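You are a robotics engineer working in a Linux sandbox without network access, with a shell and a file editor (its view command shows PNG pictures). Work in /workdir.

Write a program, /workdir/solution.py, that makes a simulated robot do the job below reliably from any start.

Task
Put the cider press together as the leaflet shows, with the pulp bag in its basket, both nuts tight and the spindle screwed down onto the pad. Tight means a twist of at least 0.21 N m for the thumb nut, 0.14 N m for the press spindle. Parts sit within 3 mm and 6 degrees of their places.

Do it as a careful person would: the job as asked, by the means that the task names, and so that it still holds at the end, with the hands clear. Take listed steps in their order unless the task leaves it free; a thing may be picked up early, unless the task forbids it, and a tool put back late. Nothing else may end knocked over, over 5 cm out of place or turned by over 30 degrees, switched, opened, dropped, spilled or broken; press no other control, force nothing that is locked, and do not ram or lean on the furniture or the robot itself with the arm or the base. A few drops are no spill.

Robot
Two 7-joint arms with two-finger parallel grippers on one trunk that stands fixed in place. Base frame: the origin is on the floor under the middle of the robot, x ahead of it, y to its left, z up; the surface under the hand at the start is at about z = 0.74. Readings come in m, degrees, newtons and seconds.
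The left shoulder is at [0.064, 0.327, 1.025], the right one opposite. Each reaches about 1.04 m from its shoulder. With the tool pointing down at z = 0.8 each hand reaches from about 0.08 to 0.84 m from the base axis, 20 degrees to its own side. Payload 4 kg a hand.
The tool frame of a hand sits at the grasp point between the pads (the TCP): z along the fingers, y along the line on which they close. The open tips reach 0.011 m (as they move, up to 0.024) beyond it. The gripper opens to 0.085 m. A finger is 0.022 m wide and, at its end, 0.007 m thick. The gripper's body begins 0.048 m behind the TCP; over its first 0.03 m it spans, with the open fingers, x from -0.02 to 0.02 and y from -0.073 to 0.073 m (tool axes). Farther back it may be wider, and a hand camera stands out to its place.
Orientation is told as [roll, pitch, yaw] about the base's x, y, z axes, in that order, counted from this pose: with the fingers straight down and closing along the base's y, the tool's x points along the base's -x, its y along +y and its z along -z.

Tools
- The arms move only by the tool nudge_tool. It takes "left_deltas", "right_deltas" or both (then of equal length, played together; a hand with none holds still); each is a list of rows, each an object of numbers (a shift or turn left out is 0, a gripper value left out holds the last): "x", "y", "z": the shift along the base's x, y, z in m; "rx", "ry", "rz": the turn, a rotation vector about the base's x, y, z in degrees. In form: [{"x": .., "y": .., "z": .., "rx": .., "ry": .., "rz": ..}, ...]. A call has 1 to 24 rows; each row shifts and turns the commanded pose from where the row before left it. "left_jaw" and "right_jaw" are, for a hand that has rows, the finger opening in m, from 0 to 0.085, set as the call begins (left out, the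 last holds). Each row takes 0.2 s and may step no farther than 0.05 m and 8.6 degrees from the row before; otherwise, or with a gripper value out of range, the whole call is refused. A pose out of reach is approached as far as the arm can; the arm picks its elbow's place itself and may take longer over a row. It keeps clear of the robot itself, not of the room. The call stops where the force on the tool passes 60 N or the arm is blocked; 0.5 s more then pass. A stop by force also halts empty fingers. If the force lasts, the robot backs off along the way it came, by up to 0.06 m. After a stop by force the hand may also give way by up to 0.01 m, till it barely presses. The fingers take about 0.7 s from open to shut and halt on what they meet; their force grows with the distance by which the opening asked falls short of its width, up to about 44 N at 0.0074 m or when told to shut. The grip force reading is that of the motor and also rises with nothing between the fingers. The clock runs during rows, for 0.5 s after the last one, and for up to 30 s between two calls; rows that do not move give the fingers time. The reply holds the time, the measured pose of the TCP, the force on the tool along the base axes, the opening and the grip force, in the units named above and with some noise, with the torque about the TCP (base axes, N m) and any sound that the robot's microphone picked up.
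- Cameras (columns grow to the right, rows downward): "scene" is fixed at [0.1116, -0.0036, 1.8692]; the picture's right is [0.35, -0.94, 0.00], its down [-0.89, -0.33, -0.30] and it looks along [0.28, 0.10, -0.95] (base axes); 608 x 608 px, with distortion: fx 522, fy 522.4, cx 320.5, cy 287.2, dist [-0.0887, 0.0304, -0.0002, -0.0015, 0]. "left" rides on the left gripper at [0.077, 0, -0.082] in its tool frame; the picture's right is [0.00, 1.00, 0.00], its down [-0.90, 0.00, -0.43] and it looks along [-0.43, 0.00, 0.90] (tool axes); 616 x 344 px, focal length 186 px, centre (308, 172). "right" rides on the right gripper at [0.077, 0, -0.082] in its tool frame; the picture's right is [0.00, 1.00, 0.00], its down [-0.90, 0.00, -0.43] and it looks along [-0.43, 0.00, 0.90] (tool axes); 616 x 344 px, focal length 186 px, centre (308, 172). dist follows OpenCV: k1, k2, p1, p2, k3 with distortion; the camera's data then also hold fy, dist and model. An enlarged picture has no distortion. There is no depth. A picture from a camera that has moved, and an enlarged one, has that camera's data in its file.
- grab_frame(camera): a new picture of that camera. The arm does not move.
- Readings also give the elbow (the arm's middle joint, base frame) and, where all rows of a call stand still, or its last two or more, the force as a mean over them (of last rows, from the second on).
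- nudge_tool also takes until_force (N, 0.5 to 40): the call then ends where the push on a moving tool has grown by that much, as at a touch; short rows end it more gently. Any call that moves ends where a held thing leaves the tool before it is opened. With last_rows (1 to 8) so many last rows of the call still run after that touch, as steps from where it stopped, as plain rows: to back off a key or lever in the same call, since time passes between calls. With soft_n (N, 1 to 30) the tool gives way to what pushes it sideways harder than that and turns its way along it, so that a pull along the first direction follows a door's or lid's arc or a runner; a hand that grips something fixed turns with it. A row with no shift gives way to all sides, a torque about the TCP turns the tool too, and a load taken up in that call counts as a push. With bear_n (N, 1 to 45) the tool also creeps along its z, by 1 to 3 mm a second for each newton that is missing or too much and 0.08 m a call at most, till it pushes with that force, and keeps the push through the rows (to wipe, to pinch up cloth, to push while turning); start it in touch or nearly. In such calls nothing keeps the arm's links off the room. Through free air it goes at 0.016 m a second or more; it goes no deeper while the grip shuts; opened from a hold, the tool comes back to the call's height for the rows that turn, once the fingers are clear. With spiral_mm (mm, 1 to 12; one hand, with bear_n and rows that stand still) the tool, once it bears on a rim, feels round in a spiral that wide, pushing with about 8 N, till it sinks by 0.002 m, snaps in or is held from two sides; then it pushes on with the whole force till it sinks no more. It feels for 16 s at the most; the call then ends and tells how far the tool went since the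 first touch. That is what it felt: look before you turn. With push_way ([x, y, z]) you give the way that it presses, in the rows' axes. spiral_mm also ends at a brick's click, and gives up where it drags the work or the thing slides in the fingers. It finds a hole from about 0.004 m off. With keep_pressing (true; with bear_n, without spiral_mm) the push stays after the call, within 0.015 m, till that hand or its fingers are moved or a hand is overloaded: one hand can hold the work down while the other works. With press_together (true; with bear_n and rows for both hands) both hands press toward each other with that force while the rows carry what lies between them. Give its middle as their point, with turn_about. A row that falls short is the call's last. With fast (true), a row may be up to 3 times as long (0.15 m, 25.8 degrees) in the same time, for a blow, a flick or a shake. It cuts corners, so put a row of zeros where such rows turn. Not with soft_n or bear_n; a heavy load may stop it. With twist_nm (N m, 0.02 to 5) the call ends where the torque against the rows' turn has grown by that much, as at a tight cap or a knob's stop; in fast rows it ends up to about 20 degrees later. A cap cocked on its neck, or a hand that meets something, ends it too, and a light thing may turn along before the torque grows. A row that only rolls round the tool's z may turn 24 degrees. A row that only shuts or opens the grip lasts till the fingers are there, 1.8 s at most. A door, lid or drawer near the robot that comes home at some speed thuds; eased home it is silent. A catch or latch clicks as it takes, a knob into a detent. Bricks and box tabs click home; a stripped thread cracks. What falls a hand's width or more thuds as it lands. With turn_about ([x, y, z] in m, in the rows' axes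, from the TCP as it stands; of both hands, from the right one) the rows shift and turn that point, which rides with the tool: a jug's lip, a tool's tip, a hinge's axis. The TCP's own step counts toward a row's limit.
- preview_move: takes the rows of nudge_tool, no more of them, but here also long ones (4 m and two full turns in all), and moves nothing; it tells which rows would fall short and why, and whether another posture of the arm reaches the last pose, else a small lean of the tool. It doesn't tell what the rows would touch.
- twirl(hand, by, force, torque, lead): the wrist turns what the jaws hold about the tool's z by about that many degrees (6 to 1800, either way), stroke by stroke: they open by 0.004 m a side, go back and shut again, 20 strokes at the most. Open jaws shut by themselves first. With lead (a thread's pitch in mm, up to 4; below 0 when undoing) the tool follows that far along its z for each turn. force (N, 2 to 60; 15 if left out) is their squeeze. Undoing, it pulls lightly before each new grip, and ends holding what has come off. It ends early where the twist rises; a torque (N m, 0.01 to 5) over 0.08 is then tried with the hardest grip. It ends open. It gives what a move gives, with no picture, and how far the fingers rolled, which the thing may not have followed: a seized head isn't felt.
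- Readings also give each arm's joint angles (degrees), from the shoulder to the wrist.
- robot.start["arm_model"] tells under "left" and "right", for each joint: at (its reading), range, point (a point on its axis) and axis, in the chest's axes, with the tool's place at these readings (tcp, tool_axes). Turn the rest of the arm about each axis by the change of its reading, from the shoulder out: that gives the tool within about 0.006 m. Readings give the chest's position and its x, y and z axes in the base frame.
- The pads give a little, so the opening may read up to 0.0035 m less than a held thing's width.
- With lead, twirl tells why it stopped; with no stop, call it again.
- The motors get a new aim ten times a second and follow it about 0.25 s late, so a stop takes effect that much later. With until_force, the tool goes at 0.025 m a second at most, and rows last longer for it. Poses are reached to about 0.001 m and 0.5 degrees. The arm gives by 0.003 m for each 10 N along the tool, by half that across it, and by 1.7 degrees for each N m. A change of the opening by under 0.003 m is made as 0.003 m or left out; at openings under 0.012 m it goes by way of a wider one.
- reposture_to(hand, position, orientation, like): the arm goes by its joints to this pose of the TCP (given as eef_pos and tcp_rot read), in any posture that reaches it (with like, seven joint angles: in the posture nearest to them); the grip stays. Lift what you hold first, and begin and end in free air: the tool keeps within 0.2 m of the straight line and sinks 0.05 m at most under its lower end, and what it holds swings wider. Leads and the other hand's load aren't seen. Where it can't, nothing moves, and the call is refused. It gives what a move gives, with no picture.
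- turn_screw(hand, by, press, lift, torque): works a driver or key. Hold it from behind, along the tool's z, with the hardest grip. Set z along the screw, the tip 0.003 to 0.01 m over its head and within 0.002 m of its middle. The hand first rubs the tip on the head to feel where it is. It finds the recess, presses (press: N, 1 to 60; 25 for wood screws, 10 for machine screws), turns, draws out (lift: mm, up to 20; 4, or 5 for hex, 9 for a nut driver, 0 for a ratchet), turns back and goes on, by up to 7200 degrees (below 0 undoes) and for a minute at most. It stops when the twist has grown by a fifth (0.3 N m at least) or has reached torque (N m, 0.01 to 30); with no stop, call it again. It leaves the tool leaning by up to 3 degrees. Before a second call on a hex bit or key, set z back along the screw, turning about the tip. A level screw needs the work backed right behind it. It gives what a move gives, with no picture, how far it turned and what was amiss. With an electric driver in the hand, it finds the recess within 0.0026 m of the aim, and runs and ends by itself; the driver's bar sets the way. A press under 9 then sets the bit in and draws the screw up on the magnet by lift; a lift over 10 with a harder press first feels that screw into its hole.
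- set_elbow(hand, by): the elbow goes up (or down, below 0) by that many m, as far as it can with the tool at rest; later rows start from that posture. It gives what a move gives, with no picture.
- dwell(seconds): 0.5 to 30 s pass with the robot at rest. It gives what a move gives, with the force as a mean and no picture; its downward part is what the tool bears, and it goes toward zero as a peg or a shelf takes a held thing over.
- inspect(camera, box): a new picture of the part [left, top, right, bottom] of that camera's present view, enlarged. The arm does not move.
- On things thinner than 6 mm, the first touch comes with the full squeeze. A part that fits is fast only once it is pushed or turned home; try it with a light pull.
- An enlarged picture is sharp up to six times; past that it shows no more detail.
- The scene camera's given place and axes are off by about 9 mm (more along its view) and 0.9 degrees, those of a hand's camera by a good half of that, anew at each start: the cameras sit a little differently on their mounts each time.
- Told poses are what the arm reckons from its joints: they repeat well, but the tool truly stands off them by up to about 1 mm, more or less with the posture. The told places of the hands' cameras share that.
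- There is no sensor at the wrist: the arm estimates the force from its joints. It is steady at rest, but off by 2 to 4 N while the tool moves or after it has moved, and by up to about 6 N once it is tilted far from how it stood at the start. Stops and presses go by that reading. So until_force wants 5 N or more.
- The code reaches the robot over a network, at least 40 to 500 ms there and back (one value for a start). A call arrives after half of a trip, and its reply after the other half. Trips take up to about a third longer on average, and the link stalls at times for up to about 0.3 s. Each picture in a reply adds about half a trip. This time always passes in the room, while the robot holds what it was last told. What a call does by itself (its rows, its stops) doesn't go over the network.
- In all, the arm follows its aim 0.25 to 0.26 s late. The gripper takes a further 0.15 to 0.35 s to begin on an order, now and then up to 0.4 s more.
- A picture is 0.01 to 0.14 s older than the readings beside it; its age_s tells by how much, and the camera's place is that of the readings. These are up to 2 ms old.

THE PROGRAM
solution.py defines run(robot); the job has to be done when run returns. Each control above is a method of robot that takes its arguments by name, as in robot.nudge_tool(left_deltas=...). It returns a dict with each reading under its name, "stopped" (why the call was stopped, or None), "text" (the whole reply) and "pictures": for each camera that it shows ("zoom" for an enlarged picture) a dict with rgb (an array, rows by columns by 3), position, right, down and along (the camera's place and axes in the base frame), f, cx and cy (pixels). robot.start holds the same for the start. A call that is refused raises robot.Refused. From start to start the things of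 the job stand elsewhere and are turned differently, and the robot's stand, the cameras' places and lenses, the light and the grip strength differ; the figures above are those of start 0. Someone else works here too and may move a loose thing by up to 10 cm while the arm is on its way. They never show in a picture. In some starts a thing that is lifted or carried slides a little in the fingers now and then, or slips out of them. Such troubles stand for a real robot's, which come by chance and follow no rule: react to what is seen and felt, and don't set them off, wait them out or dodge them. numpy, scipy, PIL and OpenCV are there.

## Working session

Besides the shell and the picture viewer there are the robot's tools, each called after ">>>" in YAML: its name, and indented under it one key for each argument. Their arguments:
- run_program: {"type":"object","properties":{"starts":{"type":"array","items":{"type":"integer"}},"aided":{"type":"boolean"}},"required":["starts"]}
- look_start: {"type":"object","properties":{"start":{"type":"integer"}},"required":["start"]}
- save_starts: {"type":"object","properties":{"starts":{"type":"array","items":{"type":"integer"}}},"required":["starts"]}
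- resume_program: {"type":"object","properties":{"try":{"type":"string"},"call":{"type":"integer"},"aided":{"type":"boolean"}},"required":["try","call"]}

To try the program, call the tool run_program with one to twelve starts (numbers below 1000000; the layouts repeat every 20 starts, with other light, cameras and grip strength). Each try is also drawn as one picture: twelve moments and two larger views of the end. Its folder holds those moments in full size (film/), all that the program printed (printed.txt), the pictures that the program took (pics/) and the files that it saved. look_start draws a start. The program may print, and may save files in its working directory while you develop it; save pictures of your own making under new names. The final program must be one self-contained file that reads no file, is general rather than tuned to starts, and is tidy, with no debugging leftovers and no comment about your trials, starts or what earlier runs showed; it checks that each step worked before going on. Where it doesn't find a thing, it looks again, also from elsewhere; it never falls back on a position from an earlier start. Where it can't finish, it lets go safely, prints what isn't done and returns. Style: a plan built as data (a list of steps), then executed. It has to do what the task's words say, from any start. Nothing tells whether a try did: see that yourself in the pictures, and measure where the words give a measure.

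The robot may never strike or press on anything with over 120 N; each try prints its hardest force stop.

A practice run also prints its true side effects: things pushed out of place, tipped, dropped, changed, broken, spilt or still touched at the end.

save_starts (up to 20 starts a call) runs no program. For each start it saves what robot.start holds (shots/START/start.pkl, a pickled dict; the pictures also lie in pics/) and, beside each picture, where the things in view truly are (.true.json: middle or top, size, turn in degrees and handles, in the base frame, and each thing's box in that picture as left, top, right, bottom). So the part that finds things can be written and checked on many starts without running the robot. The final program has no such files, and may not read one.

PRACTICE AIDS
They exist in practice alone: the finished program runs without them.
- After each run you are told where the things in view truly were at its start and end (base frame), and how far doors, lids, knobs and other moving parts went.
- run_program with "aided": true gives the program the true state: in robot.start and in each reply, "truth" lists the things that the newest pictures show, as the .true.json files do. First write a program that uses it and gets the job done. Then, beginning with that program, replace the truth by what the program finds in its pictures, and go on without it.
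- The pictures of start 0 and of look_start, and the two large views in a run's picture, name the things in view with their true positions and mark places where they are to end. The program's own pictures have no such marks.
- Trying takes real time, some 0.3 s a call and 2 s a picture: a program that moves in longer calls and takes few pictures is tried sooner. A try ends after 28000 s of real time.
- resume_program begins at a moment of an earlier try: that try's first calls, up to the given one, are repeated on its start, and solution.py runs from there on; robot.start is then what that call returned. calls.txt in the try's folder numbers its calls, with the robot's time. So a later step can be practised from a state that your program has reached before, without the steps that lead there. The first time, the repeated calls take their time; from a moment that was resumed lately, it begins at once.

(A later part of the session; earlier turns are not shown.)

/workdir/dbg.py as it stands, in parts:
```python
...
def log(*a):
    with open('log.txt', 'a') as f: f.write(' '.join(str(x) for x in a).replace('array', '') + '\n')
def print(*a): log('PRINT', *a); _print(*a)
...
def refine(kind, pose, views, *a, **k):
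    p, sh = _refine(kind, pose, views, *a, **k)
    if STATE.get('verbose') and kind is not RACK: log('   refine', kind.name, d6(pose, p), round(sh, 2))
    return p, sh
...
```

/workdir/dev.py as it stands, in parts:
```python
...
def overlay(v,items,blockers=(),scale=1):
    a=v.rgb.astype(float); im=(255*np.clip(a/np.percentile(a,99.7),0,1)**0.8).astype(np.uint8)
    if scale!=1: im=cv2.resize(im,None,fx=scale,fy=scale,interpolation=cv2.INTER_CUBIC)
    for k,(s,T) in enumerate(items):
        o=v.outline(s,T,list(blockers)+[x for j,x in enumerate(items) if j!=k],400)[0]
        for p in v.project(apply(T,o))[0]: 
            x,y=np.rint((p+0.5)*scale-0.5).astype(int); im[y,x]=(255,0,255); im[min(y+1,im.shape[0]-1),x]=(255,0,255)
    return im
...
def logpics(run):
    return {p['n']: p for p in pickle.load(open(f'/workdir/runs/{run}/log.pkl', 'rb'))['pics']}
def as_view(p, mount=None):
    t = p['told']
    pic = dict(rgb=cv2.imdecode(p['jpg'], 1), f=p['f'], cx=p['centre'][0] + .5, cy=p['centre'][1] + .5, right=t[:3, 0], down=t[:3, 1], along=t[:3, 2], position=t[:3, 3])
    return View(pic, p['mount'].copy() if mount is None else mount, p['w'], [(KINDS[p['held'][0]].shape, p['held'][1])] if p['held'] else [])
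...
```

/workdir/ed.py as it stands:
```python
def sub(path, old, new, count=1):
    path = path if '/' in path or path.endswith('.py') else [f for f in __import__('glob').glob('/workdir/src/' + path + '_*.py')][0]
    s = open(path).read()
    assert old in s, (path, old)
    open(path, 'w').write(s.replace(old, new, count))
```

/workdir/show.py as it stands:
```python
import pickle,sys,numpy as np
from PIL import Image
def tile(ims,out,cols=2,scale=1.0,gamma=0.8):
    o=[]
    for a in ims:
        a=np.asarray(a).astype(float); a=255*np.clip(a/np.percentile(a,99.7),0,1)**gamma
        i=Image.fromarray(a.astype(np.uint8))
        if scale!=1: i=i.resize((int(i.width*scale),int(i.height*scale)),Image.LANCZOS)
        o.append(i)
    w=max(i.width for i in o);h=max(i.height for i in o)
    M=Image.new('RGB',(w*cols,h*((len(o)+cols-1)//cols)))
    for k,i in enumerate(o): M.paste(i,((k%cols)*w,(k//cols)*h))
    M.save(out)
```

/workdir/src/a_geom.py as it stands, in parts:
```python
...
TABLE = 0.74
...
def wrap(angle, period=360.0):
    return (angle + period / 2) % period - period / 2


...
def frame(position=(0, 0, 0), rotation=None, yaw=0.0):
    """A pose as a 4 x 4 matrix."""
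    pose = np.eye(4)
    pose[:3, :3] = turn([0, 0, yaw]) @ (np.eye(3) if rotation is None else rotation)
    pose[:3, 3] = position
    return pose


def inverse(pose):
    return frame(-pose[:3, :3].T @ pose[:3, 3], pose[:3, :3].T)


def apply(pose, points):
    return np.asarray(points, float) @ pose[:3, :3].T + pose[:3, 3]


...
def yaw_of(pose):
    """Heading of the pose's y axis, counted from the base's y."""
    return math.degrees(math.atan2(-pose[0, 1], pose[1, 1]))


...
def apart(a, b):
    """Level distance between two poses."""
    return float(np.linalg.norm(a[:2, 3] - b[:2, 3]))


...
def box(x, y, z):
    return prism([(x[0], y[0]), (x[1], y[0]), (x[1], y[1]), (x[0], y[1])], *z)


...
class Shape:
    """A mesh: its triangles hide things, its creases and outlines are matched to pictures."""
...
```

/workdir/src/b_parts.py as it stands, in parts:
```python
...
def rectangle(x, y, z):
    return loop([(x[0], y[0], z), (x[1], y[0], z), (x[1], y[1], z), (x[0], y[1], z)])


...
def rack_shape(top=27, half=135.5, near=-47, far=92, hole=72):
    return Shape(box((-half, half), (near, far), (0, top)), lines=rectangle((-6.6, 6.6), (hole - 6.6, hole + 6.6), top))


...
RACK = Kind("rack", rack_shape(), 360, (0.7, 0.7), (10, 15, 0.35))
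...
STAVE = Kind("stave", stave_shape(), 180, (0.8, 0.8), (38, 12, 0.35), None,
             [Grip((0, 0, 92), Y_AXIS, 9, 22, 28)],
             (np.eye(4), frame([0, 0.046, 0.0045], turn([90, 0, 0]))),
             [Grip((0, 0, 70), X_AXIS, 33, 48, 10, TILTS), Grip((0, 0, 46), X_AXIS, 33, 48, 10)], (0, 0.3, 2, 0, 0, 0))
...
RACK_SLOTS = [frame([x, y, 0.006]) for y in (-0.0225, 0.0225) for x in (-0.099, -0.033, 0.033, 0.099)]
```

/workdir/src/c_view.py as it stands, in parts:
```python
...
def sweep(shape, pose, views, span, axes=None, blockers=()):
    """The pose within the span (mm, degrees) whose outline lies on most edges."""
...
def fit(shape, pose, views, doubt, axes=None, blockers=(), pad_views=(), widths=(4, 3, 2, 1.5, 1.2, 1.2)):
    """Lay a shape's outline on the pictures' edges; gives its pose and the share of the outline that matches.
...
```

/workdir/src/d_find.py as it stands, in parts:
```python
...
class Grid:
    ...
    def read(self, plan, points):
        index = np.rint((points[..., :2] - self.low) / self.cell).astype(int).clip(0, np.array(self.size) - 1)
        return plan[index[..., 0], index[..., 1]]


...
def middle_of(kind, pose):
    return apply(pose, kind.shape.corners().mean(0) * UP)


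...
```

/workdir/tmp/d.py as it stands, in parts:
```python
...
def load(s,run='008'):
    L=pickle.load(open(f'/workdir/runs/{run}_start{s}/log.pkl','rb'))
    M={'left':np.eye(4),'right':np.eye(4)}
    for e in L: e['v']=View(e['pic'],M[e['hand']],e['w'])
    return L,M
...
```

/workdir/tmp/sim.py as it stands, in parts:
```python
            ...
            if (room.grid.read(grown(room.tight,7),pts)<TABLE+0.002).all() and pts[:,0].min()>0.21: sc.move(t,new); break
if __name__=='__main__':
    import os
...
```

View /workdir/tmp/o.png

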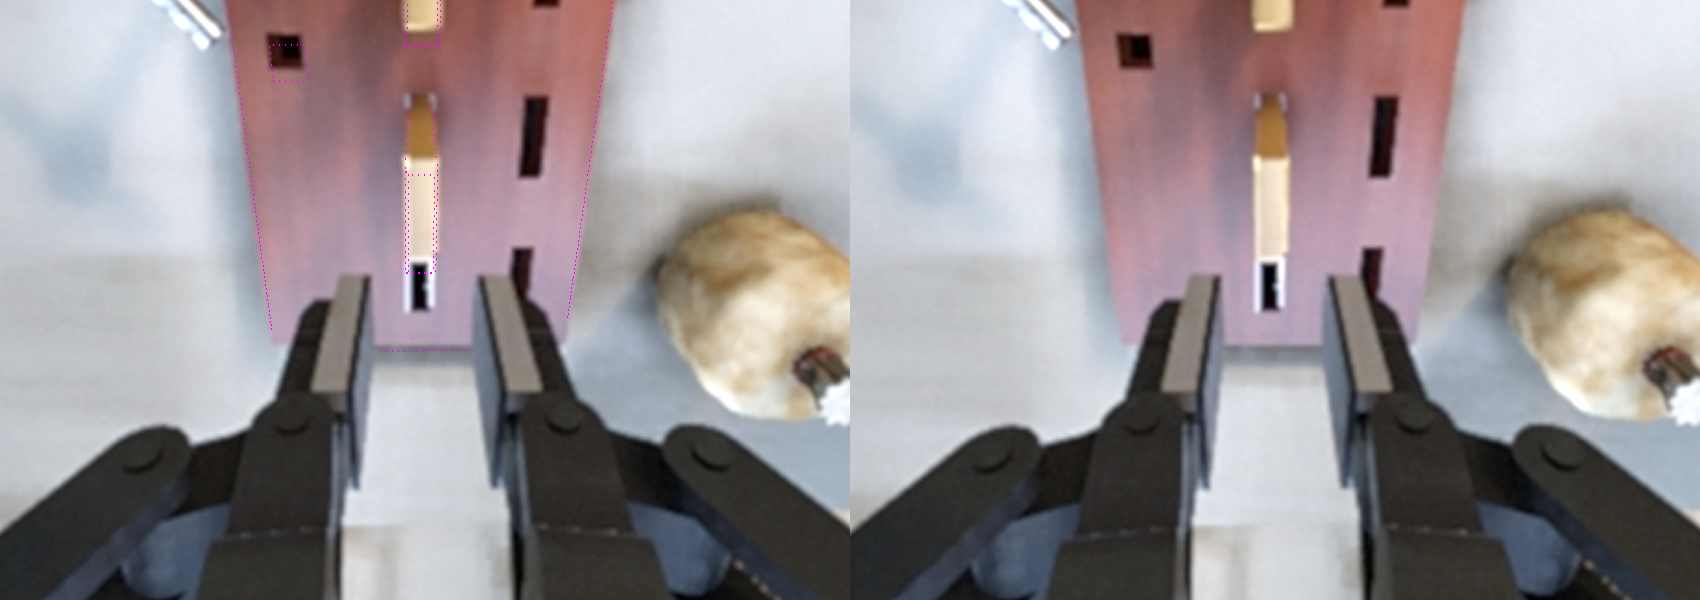

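```bash
cd /workdir && cat > tmp/c2.py <<'E'
from dev import *
import re
def rack2(a,b,top=27, half=135.5, near=-47, far=92, hole=72):
    lines=rectangle((-6.6, 6.6), (hole - 6.6, hole + 6.6), top)
    if a:
      for x in (-99,-33,33,99):
        for y in (-22.5,22.5): lines+=rectangle((x-a,x+a),(y-b,y+b),top)
    return Shape(box((-half, half), (near, far), (0, top)), lines=lines)
cases=[]
for f in sorted(glob.glob('runs/025_*/log.txt')):
    run=f.split('/')[1]; Q=logpics(run); n=None
    for l in open(f):
        m=re.match(r'#(\d+) inspec',l)
        if m: n=int(m[1])
        if l.startswith('LOCATE stave') and n in Q:
            p=Q[n]; tr=[t for t in p['truth'] if 'rack' in t['name']]
            cases.append((run,n,p))
print(len(cases), [t['name'] for t in cases[0][2]['truth']])
pickle.dump(cases,open('tmp/stavecases.pkl','wb'))
for a,b in [(0,0),(17,5),(17.5,5),(17.5,5.5),(18,5.5),(18,6),(17,5.5)]:
    S=rack2(a,b); sh=[]
    for run,n,p in cases[::2]:
        v=as_view(p); T=[T for nm,T,h in p['things'] if nm=='rack'][0]
        bl=[(STAVE.shape,X) for nm,X,h in p['things'] if nm=='stave']
        P=sweep(S,T,[v],(8,8,0,0,0,4),None,bl); P,s=fit(S,P,[v],(3,3,0,0,0,2),None,bl); sh.append(s)
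    print(a,b,np.mean(sh))
E
./py tmp/c2.py
```

```text
67 ['press base', 'pocket ring', 'stave', 'stave', 'stave', 'stave', 'stave', 'stave', 'stave', 'stave', 'top hoop', 'pulp bag', 'pressing plate', 'pressure pad', 'cross beam', 'thumb nut']
0 0 0.7783371740766436
17 5 0.7655400926763019
17.5 5 0.7590348295017575
17.5 5.5 0.7374429725941972
18 5.5 0.7264948265941761
18 6 0.6957151324729961
17 5.5 0.7442916096553044
```

```bash
cd /workdir && cat > tmp/c3.py <<'E'
from dev import *
exec(open('tmp/c2.py').read().split('cases=[]')[0])
cases=pickle.load(open('tmp/stavecases.pkl','rb'))
rng=np.random.default_rng(0)
def ev(S,block,mode):
    RACK.shape=S; E=[]
    for run,n,p in cases:
        v=as_view(p); T=[T for nm,T,h in p['things'] if nm=='rack'][0]
        st=[X for nm,X,h in p['things'] if nm=='stave' and X[2,3]<TABLE+0.01 and apart(X,T)<0.12]
        if not st: continue
        me=min(st,key=lambda X:apart(X,v.tool))
        slots=[min(RACK_SLOTS,key=lambda s:apart(T@s,X)) for X in st]; slot=min(RACK_SLOTS,key=lambda s:apart(T@s,me))
        P,s=refine(RACK,T,[v],[(STAVE.shape,T@x) for x in slots] if block else ())
        X=P@slot; s2=0
        bl=[(STAVE.shape,P@x) for x in slots if x is not slot]+[(S,P)]
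        if mode==1: X,s2=refine(STAVE,X,[v],bl,3)
        if mode==2: X,s2=fit(STAVE.shape,X,[v],(1,1,0,0,0,0.5),None,bl,widths=(3,2,1.5,1.2,1.2))
        tr=min([t for t in p['truth'] if t['name']=='stave'],key=lambda t:np.linalg.norm(t['centre'][:2]-X[:2,3]))
        d=apply(inverse(X),tr['centre'])*1e3
        E.append([d[0],d[1],wrap(tr['yaw']-yaw_of(X),180),s,s2])
    E=np.array(E); E=E[np.abs(E[:,0])<30]
    print(block,mode,len(E),'mean',E.mean(0).round(2),'sd',E.std(0).round(2),'max',np.abs(E).max(0).round(1))
for S in (rack2(0,0),rack2(17,5),rack2(16.8,4.8)):
    for block in (0,1):
        for mode in (0,1,2): ev(S,block,mode)
E
./py tmp/c3.py
```

```text
0 0 65 mean [ 1.22 -0.47 -0.12  0.8   0.  ] sd [2.4  0.68 0.3  0.11 0.  ] max [12.9  2.9  0.7  0.9  0. ]
0 1 65 mean [ 1.17 -0.24 -0.02  0.8   0.76] sd [1.94 0.66 1.08 0.11 0.11] max [12.9  2.1  2.5  0.9  0.9]
0 2 65 mean [ 1.28 -0.26 -0.14  0.8   0.75] sd [2.36 0.66 0.3  0.11 0.12] max [12.9  2.4  0.7  0.9  0.9]
1 0 65 mean [ 1.22 -0.47 -0.12  0.8   0.  ] sd [2.4  0.68 0.3  0.12 0.  ] max [12.9  2.9  0.7  0.9  0. ]
1 1 65 mean [ 1.17 -0.24 -0.02  0.8   0.76] sd [1.94 0.66 1.08 0.12 0.11] max [12.9  2.1  2.5  0.9  0.9]
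1 2 65 mean [ 1.28 -0.26 -0.14  0.8   0.75] sd [2.36 0.66 0.3  0.12 0.12] max [12.9  2.4  0.7  0.9  0.9]
0 0 65 mean [ 0.95 -0.37 -0.13  0.71  0.  ] sd [1.9  0.71 0.31 0.1  0.  ] max [12.9  2.8  0.7  0.8  0. ]
0 1 65 mean [ 1.07 -0.25  0.11  0.71  0.76] sd [1.78 0.66 1.01 0.1  0.11] max [12.9  2.1  2.4  0.8  0.9]
0 2 65 mean [ 1.04 -0.25 -0.15  0.71  0.75] sd [1.87 0.67 0.31 0.1  0.12] max [12.9  2.3  0.7  0.8  0.9]
1 0 65 mean [ 1.09 -0.4  -0.11  0.79  0.  ] sd [2.4  0.72 0.31 0.11 0.  ] max [12.9  3.   0.8  0.9  0. ]
1 1 65 mean [ 1.17 -0.24  0.06  0.79  0.76] sd [1.94 0.66 1.01 0.11 0.11] max [12.9  2.1  2.4  0.9  0.9]
1 2 65 mean [ 1.18 -0.25 -0.13  0.79  0.75] sd [2.36 0.66 0.31 0.11 0.11] max [12.9  2.4  0.7  0.9  0.9]
0 0 65 mean [ 0.88 -0.35 -0.13  0.71  0.  ] sd [1.76 0.69 0.3  0.1  0.  ] max [12.9  2.7  0.7  0.8  0. ]
0 1 65 mean [ 1.09 -0.25  0.14  0.71  0.76] sd [1.79 0.66 1.1  0.1  0.11] max [12.9  2.2  3.1  0.8  0.9]
0 2 65 mean [ 0.97 -0.25 -0.15  0.71  0.75] sd [1.74 0.66 0.3  0.1  0.11] max [12.9  2.3  0.7  0.8  0.9]
1 0 65 mean [ 1.11 -0.38 -0.11  0.8   0.  ] sd [2.86 0.71 0.3  0.11 0.  ] max [19.3  3.   0.8  0.9  0. ]
1 1 65 mean [ 1.28 -0.25  0.19  0.8   0.75] sd [2.34 0.66 1.12 0.11 0.11] max [13.5  2.1  3.2  0.9  0.9]
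1 2 65 mean [ 1.2  -0.26 -0.13  0.8   0.75] sd [2.89 0.68 0.3  0.11 0.12] max [19.7  2.4  0.7  0.9  0.9]
```

```bash
cd /workdir && cat >> tmp/c3.py <<'E'
E
sed -i 's/^for S in (rack2.*/if __name__=="__main__" and len(sys.argv)<2:\n  for S in (rack2(0,0),):/; s/^    for block in (0,1):/    for block in (0,):/' tmp/c3.py
cat > tmp/c4.py <<'E'
src=open('tmp/c3.py').read().split('if __name__')[0].replace("E.append([d[0]","OUT.setdefault((run,n),[]).append(f'{d[0]:5.1f} {d[1]:4.1f} {s:.2f} {s2:.2f}'); E.append([d[0]")
OUT={}
exec(src)
ev(rack2(0,0),0,0); ev(rack2(16.8,4.8),0,0); ev(rack2(16.8,4.8),0,1); ev(rack2(16.8,4.8),0,2)
for k,v in OUT.items(): print(k[0][-2:],k[1],' | '.join(v))
E
./py tmp/c4.py
```

```text
0 0 65 mean [ 1.22 -0.47 -0.12  0.8   0.  ] sd [2.4  0.68 0.3  0.11 0.  ] max [12.9  2.9  0.7  0.9  0. ]
0 0 65 mean [ 0.88 -0.35 -0.13  0.71  0.  ] sd [1.76 0.69 0.3  0.1  0.  ] max [12.9  2.7  0.7  0.8  0. ]
0 1 65 mean [ 1.09 -0.25  0.14  0.71  0.76] sd [1.79 0.66 1.1  0.1  0.11] max [12.9  2.2  3.1  0.8  0.9]
0 2 65 mean [ 0.97 -0.25 -0.15  0.71  0.75] sd [1.74 0.66 0.3  0.1  0.11] max [12.9  2.3  0.7  0.8  0.9]
11 68   0.7 -0.5 0.76 0.00 |   0.8 -0.4 0.66 0.00 |   0.8 -0.6 0.66 0.76 |   0.8 -0.6 0.66 0.76
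11 93   1.5  0.1 0.78 0.00 |   1.3  0.1 0.66 0.00 |   1.4  0.3 0.66 0.78 |   1.5  0.3 0.66 0.78
11 119   1.0  0.2 0.78 0.00 |   1.0  0.2 0.68 0.00 |   2.2  0.6 0.68 0.76 |   1.0  0.5 0.68 0.75
11 143   1.6 -0.4 0.81 0.00 |   1.7 -0.3 0.74 0.00 |   1.5 -0.6 0.74 0.73 |   1.5 -0.6 0.74 0.72
11 170   0.6 -0.6 0.77 0.00 |   0.6 -0.5 0.75 0.00 |   0.7 -0.4 0.75 0.71 |   0.7 -0.4 0.75 0.70
11 195   0.4  0.3 0.78 0.00 |   0.2  0.4 0.74 0.00 |   0.5  0.4 0.74 0.69 |   0.3  0.5 0.74 0.69
11 220   0.0  0.3 0.81 0.00 |   0.1  0.3 0.77 0.00 |   0.6  0.1 0.77 0.70 |   0.3  0.2 0.77 0.69
11 245   1.0  0.6 0.81 0.00 |   1.0  0.8 0.80 0.00 |   0.5  0.7 0.80 0.82 |   0.8  0.7 0.80 0.82
12 69   0.3 -0.4 0.83 0.00 |   0.1 -0.4 0.68 0.00 |   0.1 -0.0 0.68 0.76 |   0.1 -0.1 0.68 0.76
12 94   0.0 -1.0 0.84 0.00 |  -0.2 -1.0 0.66 0.00 |   0.2 -0.3 0.66 0.80 |   0.0 -0.5 0.66 0.79
12 121   0.2 -0.7 0.83 0.00 |   0.2 -0.7 0.69 0.00 |   1.8 -0.5 0.69 0.78 |   0.7 -0.5 0.69 0.77
12 173   0.1 -0.6 0.85 0.00 |   0.3 -0.5 0.71 0.00 |  -0.7 -0.9 0.71 0.78 |  -0.3 -0.8 0.71 0.77
12 197  -0.6 -0.7 0.83 0.00 |  -0.6 -0.6 0.73 0.00 |  -1.2 -0.6 0.73 0.72 |  -0.9 -0.6 0.73 0.71
12 221   0.2 -0.5 0.80 0.00 |  -0.2 -0.5 0.71 0.00 |   0.7 -0.4 0.71 0.80 |   0.2 -0.3 0.71 0.80
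12 245  -0.4 -0.8 0.83 0.00 |  -0.3 -0.8 0.74 0.00 |   0.2 -0.7 0.74 0.72 |  -0.2 -0.7 0.74 0.72
12 272   0.6 -1.0 0.84 0.00 |   0.6 -0.8 0.76 0.00 |   0.5 -0.5 0.76 0.69 |   0.4 -0.6 0.76 0.70
13 72   1.1  0.3 0.72 0.00 |   1.0  0.4 0.64 0.00 |   1.3  0.9 0.64 0.84 |   1.2  0.9 0.64 0.84
13 97   2.2 -0.5 0.77 0.00 |   1.9 -0.2 0.66 0.00 |   1.9  0.6 0.66 0.86 |   1.9  0.5 0.66 0.85
13 123   1.3  0.5 0.76 0.00 |   1.3  0.6 0.67 0.00 |   1.6  0.9 0.67 0.84 |   1.5  0.9 0.67 0.84
13 147   2.3 -0.3 0.81 0.00 |   2.4 -0.3 0.77 0.00 |   2.3 -0.1 0.77 0.82 |   2.1 -0.3 0.77 0.81
13 172   0.5  0.2 0.74 0.00 |   0.7  0.4 0.74 0.00 |   0.8  0.7 0.74 0.85 |   0.8  0.8 0.74 0.86
13 197   1.5  0.0 0.75 0.00 |   1.2  0.4 0.75 0.00 |   1.8  0.5 0.75 0.82 |   1.6  0.5 0.75 0.82
13 219   1.2  0.5 0.80 0.00 |   1.3  0.9 0.77 0.00 |   2.3  1.1 0.77 0.84 |   1.6  1.1 0.77 0.84
13 241   1.8  0.1 0.84 0.00 |   1.8  0.4 0.83 0.00 |   1.6  0.6 0.83 0.88 |   1.7  0.6 0.83 0.88
14 65   0.3 -1.1 0.72 0.00 |   0.3 -0.9 0.64 0.00 |   0.9 -0.7 0.64 0.80 |   0.6 -0.7 0.64 0.80
14 90   1.1 -0.5 0.75 0.00 |   1.1 -0.5 0.68 0.00 |   2.0  0.2 0.68 0.75 |   1.5  0.2 0.68 0.74
14 132   0.2 -0.8 0.81 0.00 |   0.1 -0.6 0.70 0.00 |   0.5 -0.8 0.70 0.82 |   0.2 -0.7 0.70 0.82
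14 157   0.8 -0.9 0.82 0.00 |   0.8 -0.7 0.75 0.00 |   1.4 -0.8 0.75 0.79 |   1.0 -0.8 0.75 0.79
14 181   0.3 -0.6 0.76 0.00 |   0.3 -0.2 0.73 0.00 |   0.5 -0.1 0.73 0.80 |   0.5 -0.1 0.73 0.81
14 209   0.5 -0.8 0.79 0.00 |   0.3 -0.5 0.74 0.00 |   1.1 -0.8 0.74 0.76 |   0.5 -0.7 0.74 0.76
14 236  -0.1 -0.5 0.81 0.00 |  -0.0 -0.3 0.75 0.00 |   0.6 -0.8 0.75 0.71 |  -0.1 -0.7 0.75 0.71
14 259   0.6 -0.0 0.75 0.00 |   0.6  0.3 0.73 0.00 |   2.4  0.2 0.73 0.83 |   1.2  0.2 0.73 0.81
15 67  -1.3 -2.9 0.91 0.00 |  -1.2 -2.7 0.72 0.00 |  -1.7 -2.2 0.72 0.65 |  -1.4 -2.3 0.72 0.66
15 94   1.5 -2.3 0.81 0.00 |   1.1 -2.3 0.65 0.00 |   2.0 -1.3 0.65 0.71 |   1.5 -1.5 0.65 0.68
15 117   0.8 -1.7 0.82 0.00 |   0.8 -1.7 0.68 0.00 |   1.4 -1.2 0.68 0.71 |   1.1 -1.3 0.68 0.72
15 140   1.2 -0.8 0.77 0.00 |   1.2 -0.6 0.69 0.00 |   1.1 -0.4 0.69 0.70 |   1.2 -0.4 0.69 0.70
15 162   4.0 -0.9 0.82 0.00 |   4.0 -0.8 0.70 0.00 |  -1.3 -1.0 0.70 0.65 |   3.5 -0.9 0.70 0.55
15 187  12.8 -1.9 0.71 0.00 |   0.0 -1.8 0.67 0.00 |   1.8 -1.8 0.67 0.66 |   0.5 -1.6 0.67 0.64
15 275  12.9 -1.4 0.00 0.00 |  12.9 -1.4 0.00 0.00 |  12.9 -1.4 0.00 0.00 |  12.9 -1.4 0.00 0.00
15 297   7.1 -1.4 0.55 0.00 |   0.8 -1.4 0.72 0.00 |   1.5 -1.3 0.72 0.69 |   1.1 -1.3 0.72 0.69
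15 321   0.4 -1.0 0.82 0.00 |   0.4 -1.0 0.74 0.00 |   0.3 -0.9 0.74 0.77 |   0.4 -0.9 0.74 0.77
16 67   0.4 -0.2 0.78 0.00 |   0.2 -0.0 0.66 0.00 |  -0.1  0.2 0.66 0.80 |   0.0  0.2 0.66 0.81
16 93   0.8 -0.8 0.85 0.00 |   0.8 -0.7 0.67 0.00 |   1.3 -0.6 0.67 0.65 |   1.0 -0.3 0.67 0.68
16 118   0.7  0.2 0.84 0.00 |   0.8  0.2 0.68 0.00 |  -0.8  0.1 0.68 0.71 |   0.8  0.0 0.68 0.70
16 142   1.0  0.6 0.85 0.00 |   1.0  0.7 0.76 0.00 |   0.1  0.3 0.76 0.82 |   0.7  0.3 0.76 0.82
16 166   0.4 -0.6 0.79 0.00 |   0.4 -0.5 0.74 0.00 |  -0.6 -0.4 0.74 0.71 |  -0.3 -0.4 0.74 0.70
16 192   1.0  0.4 0.81 0.00 |   0.7  0.6 0.72 0.00 |   1.6  0.2 0.72 0.67 |   1.1  0.5 0.72 0.67
16 220   0.5 -0.2 0.85 0.00 |   0.5 -0.0 0.74 0.00 |   1.7 -0.5 0.74 0.70 |   0.8 -0.4 0.74 0.69
16 258   1.2 -0.0 0.90 0.00 |   1.4 -0.0 0.83 0.00 |   1.6 -0.6 0.83 0.78 |   1.5 -0.5 0.83 0.77
17 67  -0.3 -0.4 0.82 0.00 |  -0.4 -0.4 0.68 0.00 |  -0.3  0.2 0.68 0.82 |  -0.3  0.1 0.68 0.82
17 91   0.2 -0.9 0.85 0.00 |   0.0 -0.9 0.70 0.00 |   0.6 -0.7 0.70 0.75 |   0.4 -0.7 0.70 0.77
17 114  -0.3  0.1 0.89 0.00 |  -0.1  0.0 0.73 0.00 |   0.7  0.4 0.73 0.80 |   0.3  0.3 0.73 0.79
17 139  -0.1 -0.3 0.85 0.00 |  -0.2 -0.4 0.76 0.00 |  -0.5 -0.0 0.76 0.81 |  -0.4 -0.1 0.76 0.81
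17 163  -0.8 -0.0 0.80 0.00 |  -0.9 -0.0 0.76 0.00 |  -0.5  0.4 0.76 0.85 |  -0.7  0.3 0.76 0.84
17 186  -0.4  0.5 0.79 0.00 |  -0.8  0.4 0.74 0.00 |   0.3  0.4 0.74 0.77 |  -0.4  0.5 0.74 0.76
17 209  -0.5  0.1 0.84 0.00 |  -0.4  0.0 0.76 0.00 |   0.9 -0.1 0.76 0.79 |  -0.1 -0.1 0.76 0.77
17 236  -0.7 -0.1 0.87 0.00 |  -0.8  0.0 0.84 0.00 |  -0.5 -0.3 0.84 0.87 |  -0.6 -0.2 0.84 0.87
19 72   0.3 -0.5 0.86 0.00 |   0.3 -0.4 0.70 0.00 |  -0.1 -0.4 0.70 0.72 |   0.1 -0.3 0.70 0.74
19 97   1.7 -1.0 0.89 0.00 |   1.4 -0.9 0.70 0.00 |   1.6 -0.3 0.70 0.80 |   1.5 -0.4 0.70 0.78
19 121   1.7 -0.6 0.91 0.00 |   1.7 -0.6 0.72 0.00 |   1.7 -0.1 0.72 0.80 |   1.7 -0.2 0.72 0.80
19 144   1.9 -0.3 0.88 0.00 |   2.0 -0.4 0.79 0.00 |   2.0 -0.3 0.79 0.75 |   1.9 -0.3 0.79 0.77
19 168   1.8 -1.2 0.82 0.00 |   1.6 -1.0 0.76 0.00 |   1.6 -0.6 0.76 0.79 |   1.6 -0.6 0.76 0.80
19 193   2.2 -0.7 0.86 0.00 |   1.9 -0.6 0.78 0.00 |   2.3 -0.6 0.78 0.78 |   2.1 -0.6 0.78 0.78
19 220   2.5  0.3 0.85 0.00 |   2.5  0.5 0.77 0.00 |   3.2  0.4 0.77 0.79 |   2.9  0.5 0.77 0.80
19 245   2.0 -0.1 0.90 0.00 |   2.0  0.0 0.84 0.00 |   2.0 -0.1 0.84 0.86 |   2.0 -0.0 0.84 0.88
```

```bash
cd /workdir && python3 - <<'E'
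import sys; sys.path.insert(0,'/workdir')
from ed import sub
sub('b','''def rack_shape(top=27, half=135.5, near=-47, far=92, hole=72):
    return Shape(box((-half, half), (near, far), (0, top)), lines=rectangle((-6.6, 6.6), (hole - 6.6, hole + 6.6), top))
''','''def rack_shape():
    lines = rectangle((-6.6, 6.6), (65.4, 78.6), 27)
    for slot in RACK_SLOTS:
        lines += [(apply(slot, line), normal) for line, normal in rectangle((-16.8, 16.8), (-4.8, 4.8), 21)]
    return Shape(box((-135.5, 135.5), (-47, 92), (0, 27)), lines=lines)
''')
sub('b','''
RACK_SLOTS = [frame([x, y, 0.006]) for y in (-0.0225, 0.0225) for x in (-0.099, -0.033, 0.033, 0.099)]
''','')
sub('b','''def loop(points''','''RACK_SLOTS = [frame([x, y, 0.006]) for y in (-0.0225, 0.0225) for x in (-0.099, -0.033, 0.033, 0.099)]


def loop(points''')
E
cat > tmp/c1.py <<'E'
from dev import *
Q=logpics('025_start15'); p=Q[162]; v=as_view(p)
T=[T for n,T,h in p['things'] if n=='rack'][0]
P,s=refine(RACK,T,[v],()); print(s,(P-T)[:3,3])
for dx in range(-8,9,2):
    X,s=fit(RACK.shape,P@frame([dx/1000,0,0]),[v],(3,3,0,0,0,2)); print(dx,(inverse(P)@X)[:3,3]*1e3,s)
im=overlay(v,[(RACK.shape,P)],scale=3); raw=overlay(v,[],scale=3)
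tile([im[0:900,500:1350],raw[0:900,500:1350]],'tmp/o.png',2,1,1)
E
./py tmp/c1.py; cat ed.py
```

```text
0.7012575536052401 [0.0003 0.0031 0.    ]
-8 [-3.9589  0.0173  0.    ] 0.5663809632667539
-6 [-3.2155 -0.0441  0.    ] 0.5588731938103654
-4 [-2.8884 -0.0429  0.    ] 0.5597694006681216
-2 [-0.0222 -0.0008  0.    ] 0.6982604017040487
0 [0.0035 0.0057 0.    ] 0.7010549446164074
2 [4.5114 0.7205 0.    ] 0.6286420072078641
4 [ 5.069  -0.0693  0.    ] 0.7587770555901059
6 [ 5.0918 -0.0386  0.    ] 0.7611934823077864
8 [ 5.1184 -0.0309  0.    ] 0.7651492828358145
def sub(path, old, new, count=1):
    path = path if '/' in path or path.endswith('.py') else [f for f in __import__('glob').glob('/workdir/src/' + path + '_*.py')][0]
    s = open(path).read()
    assert old in s, (path, old)
    open(path, 'w').write(s.replace(old, new, count))
```

View /workdir/tmp/o.png

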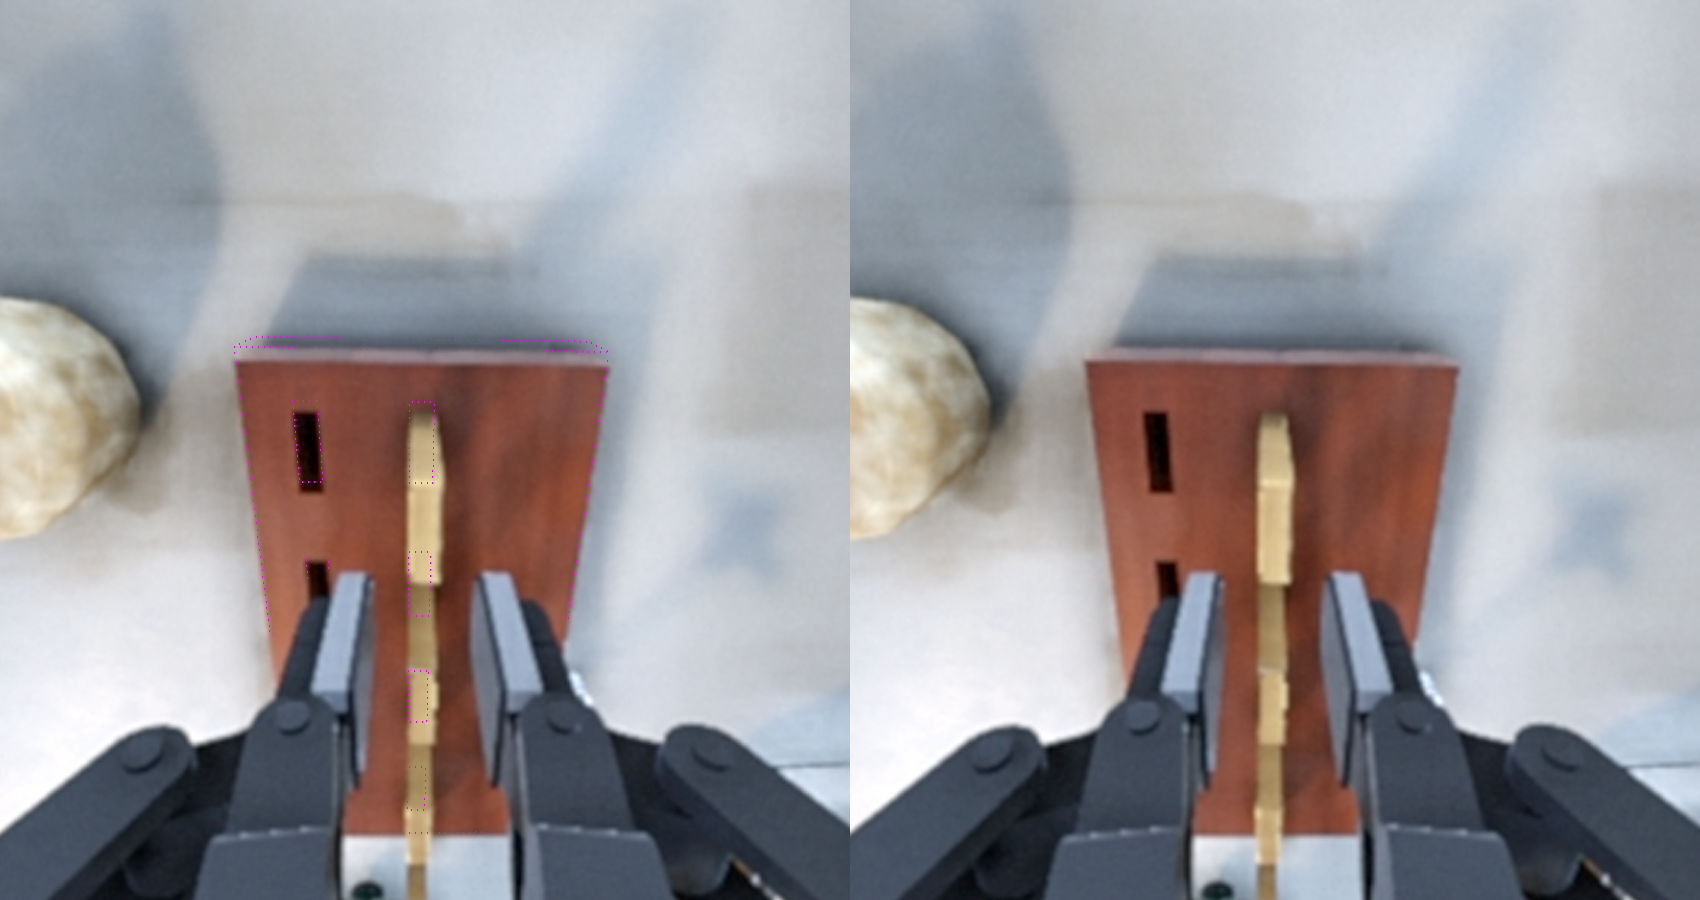

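```bash
cd /workdir && cat > tmp/c1.py <<'E'
from dev import *
Q=logpics('025_start15'); p=Q[162]; v=as_view(p)
T=[T for n,T,h in p['things'] if n=='rack'][0]
axes=frame(middle_of(RACK,T))
P=sweep(RACK.shape,T,[v],(8,8,0,0,0,4),axes); print((inverse(T)@P)[:3,3]*1e3, yaw_of(inverse(T)@P))
for w in [(4,3,2,1.5,1.2,1.2),(2,1.5,1.2,1.2)]:
  for S in (T,P):
    X,s=fit(RACK.shape,S,[v],(3,3,0,0,0,2),axes,widths=w); print(w,(inverse(T)@X)[:3,3]*1e3,s)
E
./py tmp/c1.py
```

```text
[-3.1988 -0.0862  0.    ] 9.568016620487806e-16
(4, 3, 2, 1.5, 1.2, 1.2) [ 1.9332  0.1457 -0.    ] 0.7582133002475989
(4, 3, 2, 1.5, 1.2, 1.2) [-3.1263  0.2511  0.    ] 0.7012575536052401
(2, 1.5, 1.2, 1.2) [1.9313 0.1723 0.    ] 0.7576588550740742
(2, 1.5, 1.2, 1.2) [-3.1347  0.2363  0.    ] 0.6976148959863132
```

```bash
cd /workdir && for f in runs/0[12]*/log.txt; do grep -B2 "slipped out" $f | grep -v '^--' | sed 's/ t=[0-9.]*//; s/ e=\[[^]]*\]\[[^]]*\]//; s/ F=.* w=/ w=/; s/ q=\[[^]]*\]//; s/nudge_ //' | cut -c1-170 | sed "s#^#$(echo $f | cut -d/ -f2) #"; done | grep -v inspec | head -90
```

```text
023_start1 #517 l deltas=1r[0.0,0.0,10.0,0.0,0.0,0.0] p=[412.7 96.4 1008.1] w=24.4
023_start1 #518 l deltas=24r[6.5,9.2,13.9,0.2,-0.1,182.6] p=[413.4 95.8 1025.8] w=0.0 STOP=stopped in row 4 (left hand): the held thing left the tool
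023_start1 PRINT start the spindle on its thread: the spindle slipped out of the fingers
023_start2 #276 l deltas=3r[0.0,0.0,30.0,0.0,0.0,0.0] p=[395.2 434.3 866.5] w=20.4
023_start2 #277 l deltas=15r[68.1,-457.7,121.5,0.3,0.4,-54.4] p=[423.3 247.7 929.4] w=0.0 STOP=stopped in row 6 (left hand): the held thing left the tool
023_start2 PRINT put the pulp bag in the basket: the pulp bag slipped out of the fingers
023_start3 #52 l deltas=1r[0.0,0.0,0.0,0.0,0.0,0.0] jaw=0.0 p=[325.2 369.9 774. ] w=17.3
023_start3 #53 l deltas=3r[0.0,0.0,30.0,0.0,0.0,0.0] p=[324.8 370.2 804.6] w=0.0 STOP=stopped in row 3 (left hand): the held thing left the tool
023_start3 PRINT set the pocket ring round the boss: the pocket ring slipped out of the fingers
023_start3 #276 r deltas=1r[0.0,0.0,0.0,0.0,0.0,0.0] jaw=0.0 p=[284. -122.3 774.2] w=12.1
023_start3 #277 r deltas=3r[0.0,0.0,30.0,0.0,0.0,0.0] p=[283.8 -123.1 804.6] w=0.0 STOP=stopped in row 3 (right hand): the held thing left the tool
023_start3 PRINT set the top hoop on the staves: the top hoop slipped out of the fingers
023_start5 #361 r deltas=1r[0.0,0.0,0.0,0.0,0.0,0.0] jaw=0.0 p=[634. -390.7 766.8] w=26.9
023_start5 #362 r deltas=3r[0.0,0.0,30.0,0.0,0.0,0.0] p=[634.4 -390.6 797.4] w=0.0 STOP=stopped in row 3 (right hand): the held thing left the tool
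023_start5 PRINT start the first thumb nut on its thread: the thumb nut slipped out of the fingers
023_start5 #406 r deltas=3r[0.0,0.0,30.0,0.0,0.0,0.0] p=[277.7 -448.8 798.8] w=26.9
023_start5 #407 r deltas=5r[197.1,28.1,-11.5,0.2,0.1,-0.3] p=[357.9 -437.3 793.4] w=0.0 STOP=stopped in row 3 (right hand): the held thing left the tool
023_start5 PRINT start the second thumb nut on its thread: the thumb nut slipped out of the fingers
023_start5 #419 r deltas=1r[0.0,0.0,0.0,0.0,0.0,0.0] jaw=0.0 p=[282. -449.5 768. ] w=26.9
023_start5 #420 r deltas=3r[0.0,0.0,30.0,0.0,0.0,0.0] p=[281.6 -449. 799.1] w=20.4
023_start5 PRINT start the second thumb nut on its thread: the thumb nut slipped out of the fingers
023_start5 #454 r deltas=3r[0.0,0.0,30.0,0.0,0.0,0.0] p=[458.3 -410.2 797.8] w=28.8
023_start5 #455 r deltas=23r[73.8,405.4,173.1,-0.2,-0.0,161.3] p=[500.8 -178.3 916.5] w=0.0 STOP=stopped in row 13 (right hand): the held thing left the tool heard: thud
023_start5 PRINT start the second thumb nut on its thread: the thumb nut slipped out of the fingers
023_start5 #725 l deltas=12r[-1.4,1.2,0.0,0.0,0.0,-90.0] bear_n=5 p=[423.2 8.6 959.6] w=24.5
023_start5 #726 l deltas=12r[1.2,1.4,0.0,0.0,-0.0,-90.0] bear_n=5 p=[422.4 -2.3 965.2] w=0.0 STOP=stopped in row 9 (left hand): the held thing left the tool
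023_start5 PRINT start the spindle on its thread: the spindle slipped out of the fingers
023_start5 PRINT Stopped: the spindle slipped out of the fingers. Not done: start the spindle on its thread; tighten the spindle; take the hands away
023_start7 #405 r deltas=1r[0.0,0.0,0.0,0.0,0.0,0.0] jaw=0.0 p=[576.6 -190.5 767.2] w=28.9
023_start7 #406 r deltas=3r[0.0,0.0,30.0,0.0,0.0,0.0] p=[576.3 -189.9 796.8] w=0.0 STOP=stopped in row 3 (right hand): the held thing left the tool
023_start7 PRINT start the second thumb nut on its thread: the thumb nut slipped out of the fingers
023_start8 #548 l deltas=1r[0.0,0.0,10.0,0.0,0.0,0.0] p=[476.9 74.2 1004.6] w=24.4
023_start8 #549 l deltas=24r[7.4,9.5,18.3,0.2,-0.0,182.5] p=[478.8 76.1 1031.9] w=0.0 STOP=stopped in row 9 (left hand): the held thing left the tool
023_start8 PRINT start the spindle on its thread: the spindle slipped out of the fingers
024_start11 #535 l deltas=1r[0.0,0.0,0.0,0.0,0.0,0.0] jaw=0.0 p=[651.6 207.8 765.5] w=11.5
024_start11 #536 l deltas=3r[0.0,0.0,30.0,0.0,0.0,0.0] p=[651.4 206.7 796.8] w=5.8
024_start11 PRINT start the spindle on its thread: the spindle slipped out of the fingers
024_start12 #298 l deltas=3r[0.0,0.0,30.0,0.0,0.0,0.0] p=[419.9 449.6 862.7] w=20.5
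024_start12 #299 l deltas=17r[82.0,-466.6,122.3,0.0,-0.0,-63.5] p=[462.4 208.5 985.3] w=0.0 STOP=stopped in row 9 (left hand): the held thing left the tool
024_start12 PRINT put the pulp bag in the basket: the pulp bag slipped out of the fingers
024_start13 #374 r deltas=1r[0.0,0.0,0.0,0.0,0.0,0.0] jaw=0.0 p=[552.6 -190.4 765.8] w=33.9
024_start13 #375 r deltas=3r[0.0,0.0,30.0,0.0,0.0,0.0] p=[552.8 -190.8 795.3] w=0.0 STOP=stopped in row 3 (right hand): the held thing left the tool
024_start13 PRINT lay the cross beam over the studs: the cross beam slipped out of the fingers
025_start11 #340 r deltas=3r[0.0,0.0,30.0,0.0,0.0,0.0] p=[319.7 -546.4 805.7] w=49.6
025_start11 #341 r deltas=18r[127.1,490.5,128.1,-0.1,0.2,69.4] p=[357.2 -401.8 805.7] w=20.5 STOP=stopped in row 6 (right hand): the held thing left the tool
025_start11 PRINT lay the pressing plate on the bag: the pressing plate slipped out of the fingers
025_start14 #265 l deltas=1r[0.0,0.0,0.0,0.0,0.0,0.0] jaw=0.0 p=[525. 182.3 834.5] w=9.1
025_start14 #266 l deltas=3r[0.0,0.0,32.9,0.0,0.0,0.0] p=[525. 182.4 867.6] w=0.0 STOP=stopped in row 3 (left hand): the held thing left the tool
025_start14 PRINT stand stave 8 in its pocket: the stave slipped out of the fingers
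```

```bash
cd /workdir && cat > tmp/c5.py <<'E'
import re,glob,collections,numpy as np
S=collections.defaultdict(list)
for f in sorted(glob.glob('/workdir/runs/02[3-5]_*/log.txt')):
    cur=[]
    for l in open(f):
        m=re.match(r'\s*refine (.*) \[.*\] ([\d.]+)',l)
        if m: cur.append((m[1],float(m[2])))
        elif l.startswith(('LOCATE','SEEK','CONFIRM')):
            k=re.match(r'(\w+) (.*?) \[',l); s=[x for n,x in cur if n==k[2]]
            if s: S[k[1],k[2]].append(max(s))
            cur=[]
        elif l.startswith('LINEUP'):
            for n,x in cur: S['LINEUP',n].append(x)
            cur=[]
        elif 'nudge' in l: cur=[]
for k,v in sorted(S.items()): print(k,len(v),np.sort(v)[:7],np.median(v))
E
python3 tmp/c5.py; ./S 025_start14 9 140 | head -40
```

```text
('CONFIRM', 'cross beam') 18 [0.76 0.79 0.81 0.85 0.86 0.87 0.87] 0.875
('CONFIRM', 'pocket ring') 20 [0.58 0.58 0.59 0.59 0.6  0.62 0.63] 0.665
('CONFIRM', 'pressing plate') 18 [0.63 0.64 0.66 0.68 0.69 0.74 0.75] 0.835
('CONFIRM', 'pressure pad') 18 [0.56 0.56 0.61 0.62 0.62 0.63 0.65] 0.685
('CONFIRM', 'pulp bag') 18 [0.46 0.46 0.47 0.48 0.48 0.48 0.48] 0.49
('CONFIRM', 'stave') 159 [0.53 0.56 0.56 0.58 0.58 0.58 0.58] 0.69
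('CONFIRM', 'top hoop') 18 [0.61 0.62 0.64 0.67 0.67 0.68 0.7 ] 0.7
('LINEUP', 'cross beam') 25 [0.72 0.76 0.78 0.79 0.79 0.79 0.79] 0.83
('LINEUP', 'pocket ring') 127 [0.54 0.54 0.54 0.55 0.55 0.55 0.56] 0.69
('LINEUP', 'press base') 204 [0.61 0.62 0.62 0.62 0.63 0.64 0.64] 0.74
('LINEUP', 'pressing plate') 10 [0.78 0.79 0.79 0.8  0.8  0.8  0.81] 0.8
('LOCATE', 'cross beam') 19 [0.86 0.88 0.88 0.9  0.9  0.9  0.9 ] 0.92
('LOCATE', 'pocket ring') 21 [0.6  0.61 0.61 0.61 0.62 0.64 0.64] 0.66
('LOCATE', 'pressing plate') 23 [0.69 0.72 0.74 0.75 0.75 0.77 0.77] 0.82
('LOCATE', 'pressure pad') 18 [0.7  0.71 0.73 0.74 0.77 0.78 0.79] 0.79
('LOCATE', 'pulp bag') 25 [0.57 0.59 0.59 0.59 0.61 0.61 0.62] 0.65
('LOCATE', 'spindle') 38 [0.36 0.42 0.5  0.53 0.55 0.58 0.59] 0.665
('LOCATE', 'stave') 165 [0.44 0.47 0.65 0.65 0.66 0.68 0.68] 0.79
('LOCATE', 'thumb nut') 39 [0.58 0.58 0.59 0.59 0.6  0.6  0.61] 0.66
('LOCATE', 'top hoop') 23 [0.51 0.58 0.6  0.65 0.67 0.69 0.71] 0.74
('SEEK', 'cross beam') 1 [0.87] 0.87
('SEEK', 'pocket ring') 1 [0.69] 0.69
('SEEK', 'pressing plate') 1 [0.89] 0.89
('SEEK', 'pulp bag') 2 [0.67 0.73] 0.7
('SEEK', 'spindle') 1 [0.66] 0.66
('SEEK', 'stave') 1 [0.44] 0.44
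('SEEK', 'thumb nut') 6 [0.64 0.68 0.7  0.71 0.73 0.74] 0.705
('SEEK', 'top hoop') 1 [0.84] 0.84
STEP 9 stand stave 8 in its pocket after call 257 cpu 31
CHOOSE stave left (0, 0, 92) yaw 92 lean 0 final 0.0s
 refine stave [-1.9 -0.2 -0. 0. 0. 0.8] 0.82
LOCATE stave [-2.5 -0.3 -0. 0. 0. 0.5] true-est [ 0.3 -2.4 0. ] yaw -0.7 tilt 0 c [0.525, 0.18, 0.792] 0.6s
#266 l 3r[0,0,32.9,0,0,0] p=[525. 182.4 867.6] e=[-0.3 0.1 0.1][0.1 0.1 -0.3] F=[1 0 0] Tz=-0.07 w=0 q7=47 STOP=the held thing left the tool
PRINT stand stave 8 in its pocket: the stave slipped out of the fingers
 refine stave [1.2 1.6 0. 0. 0. 9.3] 0.34
 refine stave [ 6. -0.1 0. 0. 0. 0.7] 0.28
 refine stave [-0.5 -7.3 -0. 0. 0. 3.7] 0.36
 refine stave [-0.9 -1.6 0. 0. 0. -8. ] 0.18
 refine stave [ 5.6 -5.5 0. 0. 0. 0.6] 0.38
PRINT stand stave 8 in its pocket: the stave is not where it should be
 refine stave [-4.5 1.7 0. 0. 0. 4.9] 0.36
 refine stave [-5.5 -0.4 0. 0. 0. -4. ] 0.34
#294 repost l p=[419.9 450. 1080.4] e=[-0.1 -0. 0.4][0.1 0.3 0.2] F=[-1 -1 -2] Tz=-0.06 w=84.8 q7=103
 refine stave [-1.5 8.5 0. 0. 0. 7.9] 0.44
 refine stave [ 3.5 -2.9 0. 0. 0. 4.5] 0.29
 refine stave [ 2.7 -6. 0. 0. 0. -4.4] 0.36
SEEK stave [ 0.83 -0.427 0.74 ] 8 0 true-est [-358.5 350.5 40. ] yaw 59.1 tilt 0 c [0.471, -0.077, 0.826]
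CHOOSE stave right (0, 0, 92) yaw -172 lean 16 final 0.1s
 refine stave [-0.2 -8.6 0. 0. 0. 4.1] 0.42
 refine stave [-7.2 -2.6 0. 0. 0. -1. ] 0.36
 refine stave [-8.6 -1.3 0. 0. 0. -4.6] 0.44
 refine stave [ 5.1 1.1 0. 0. 0. -9.2] 0.35
 refine stave [-1.8 0. -0.6 0. 0.4 0. ] 0.35
 refine stave [-1. 0. 6. 0. -0.3 -0. ] 0.3
LOCATE stave [-0.2 -8.6 0. 0. 0. 4.1] true-est [-359.5 359. 40. ] yaw 55.0 tilt 0 c [0.471, -0.077, 0.826] 0.3s
PRINT stand stave 8 in its pocket: the fingers missed the stave
CHOOSE stave right (0, 0, 92) yaw -168 lean 16 final 0.1s
 refine stave [11.6 7.5 -0. 0. 0. -0.5] 0.23
 refine stave [-6.6 0.3 0. 0. 0. 0.4] 0.31
 refine stave [ 0.9 3.2 0. 0. 0. -4.2] 0.44
 refine stave [ 1.5 -9.1 0. 0. 0. 3.9] 0.47
 refine stave [ 2.8 0. 9. 0. -6.3 -0. ] 0.36
LOCATE stave [-21.9 6.9 0. 0. 0. 135.9] true-est [-336.7 356.8 40. ] yaw -80.9 tilt 0 c [0.471, -0.077, 0.826] 0.2s
PRINT stand stave 8 in its pocket: there is no way to take the stave
PRINT stand stave 8 in its pocket: there is no way to take the stave
PRINT stand stave 8 in its pocket: there is no way to take the stave
Traceback (most recent call last):
 File "solution.py", line 1843, in _new_perform
```

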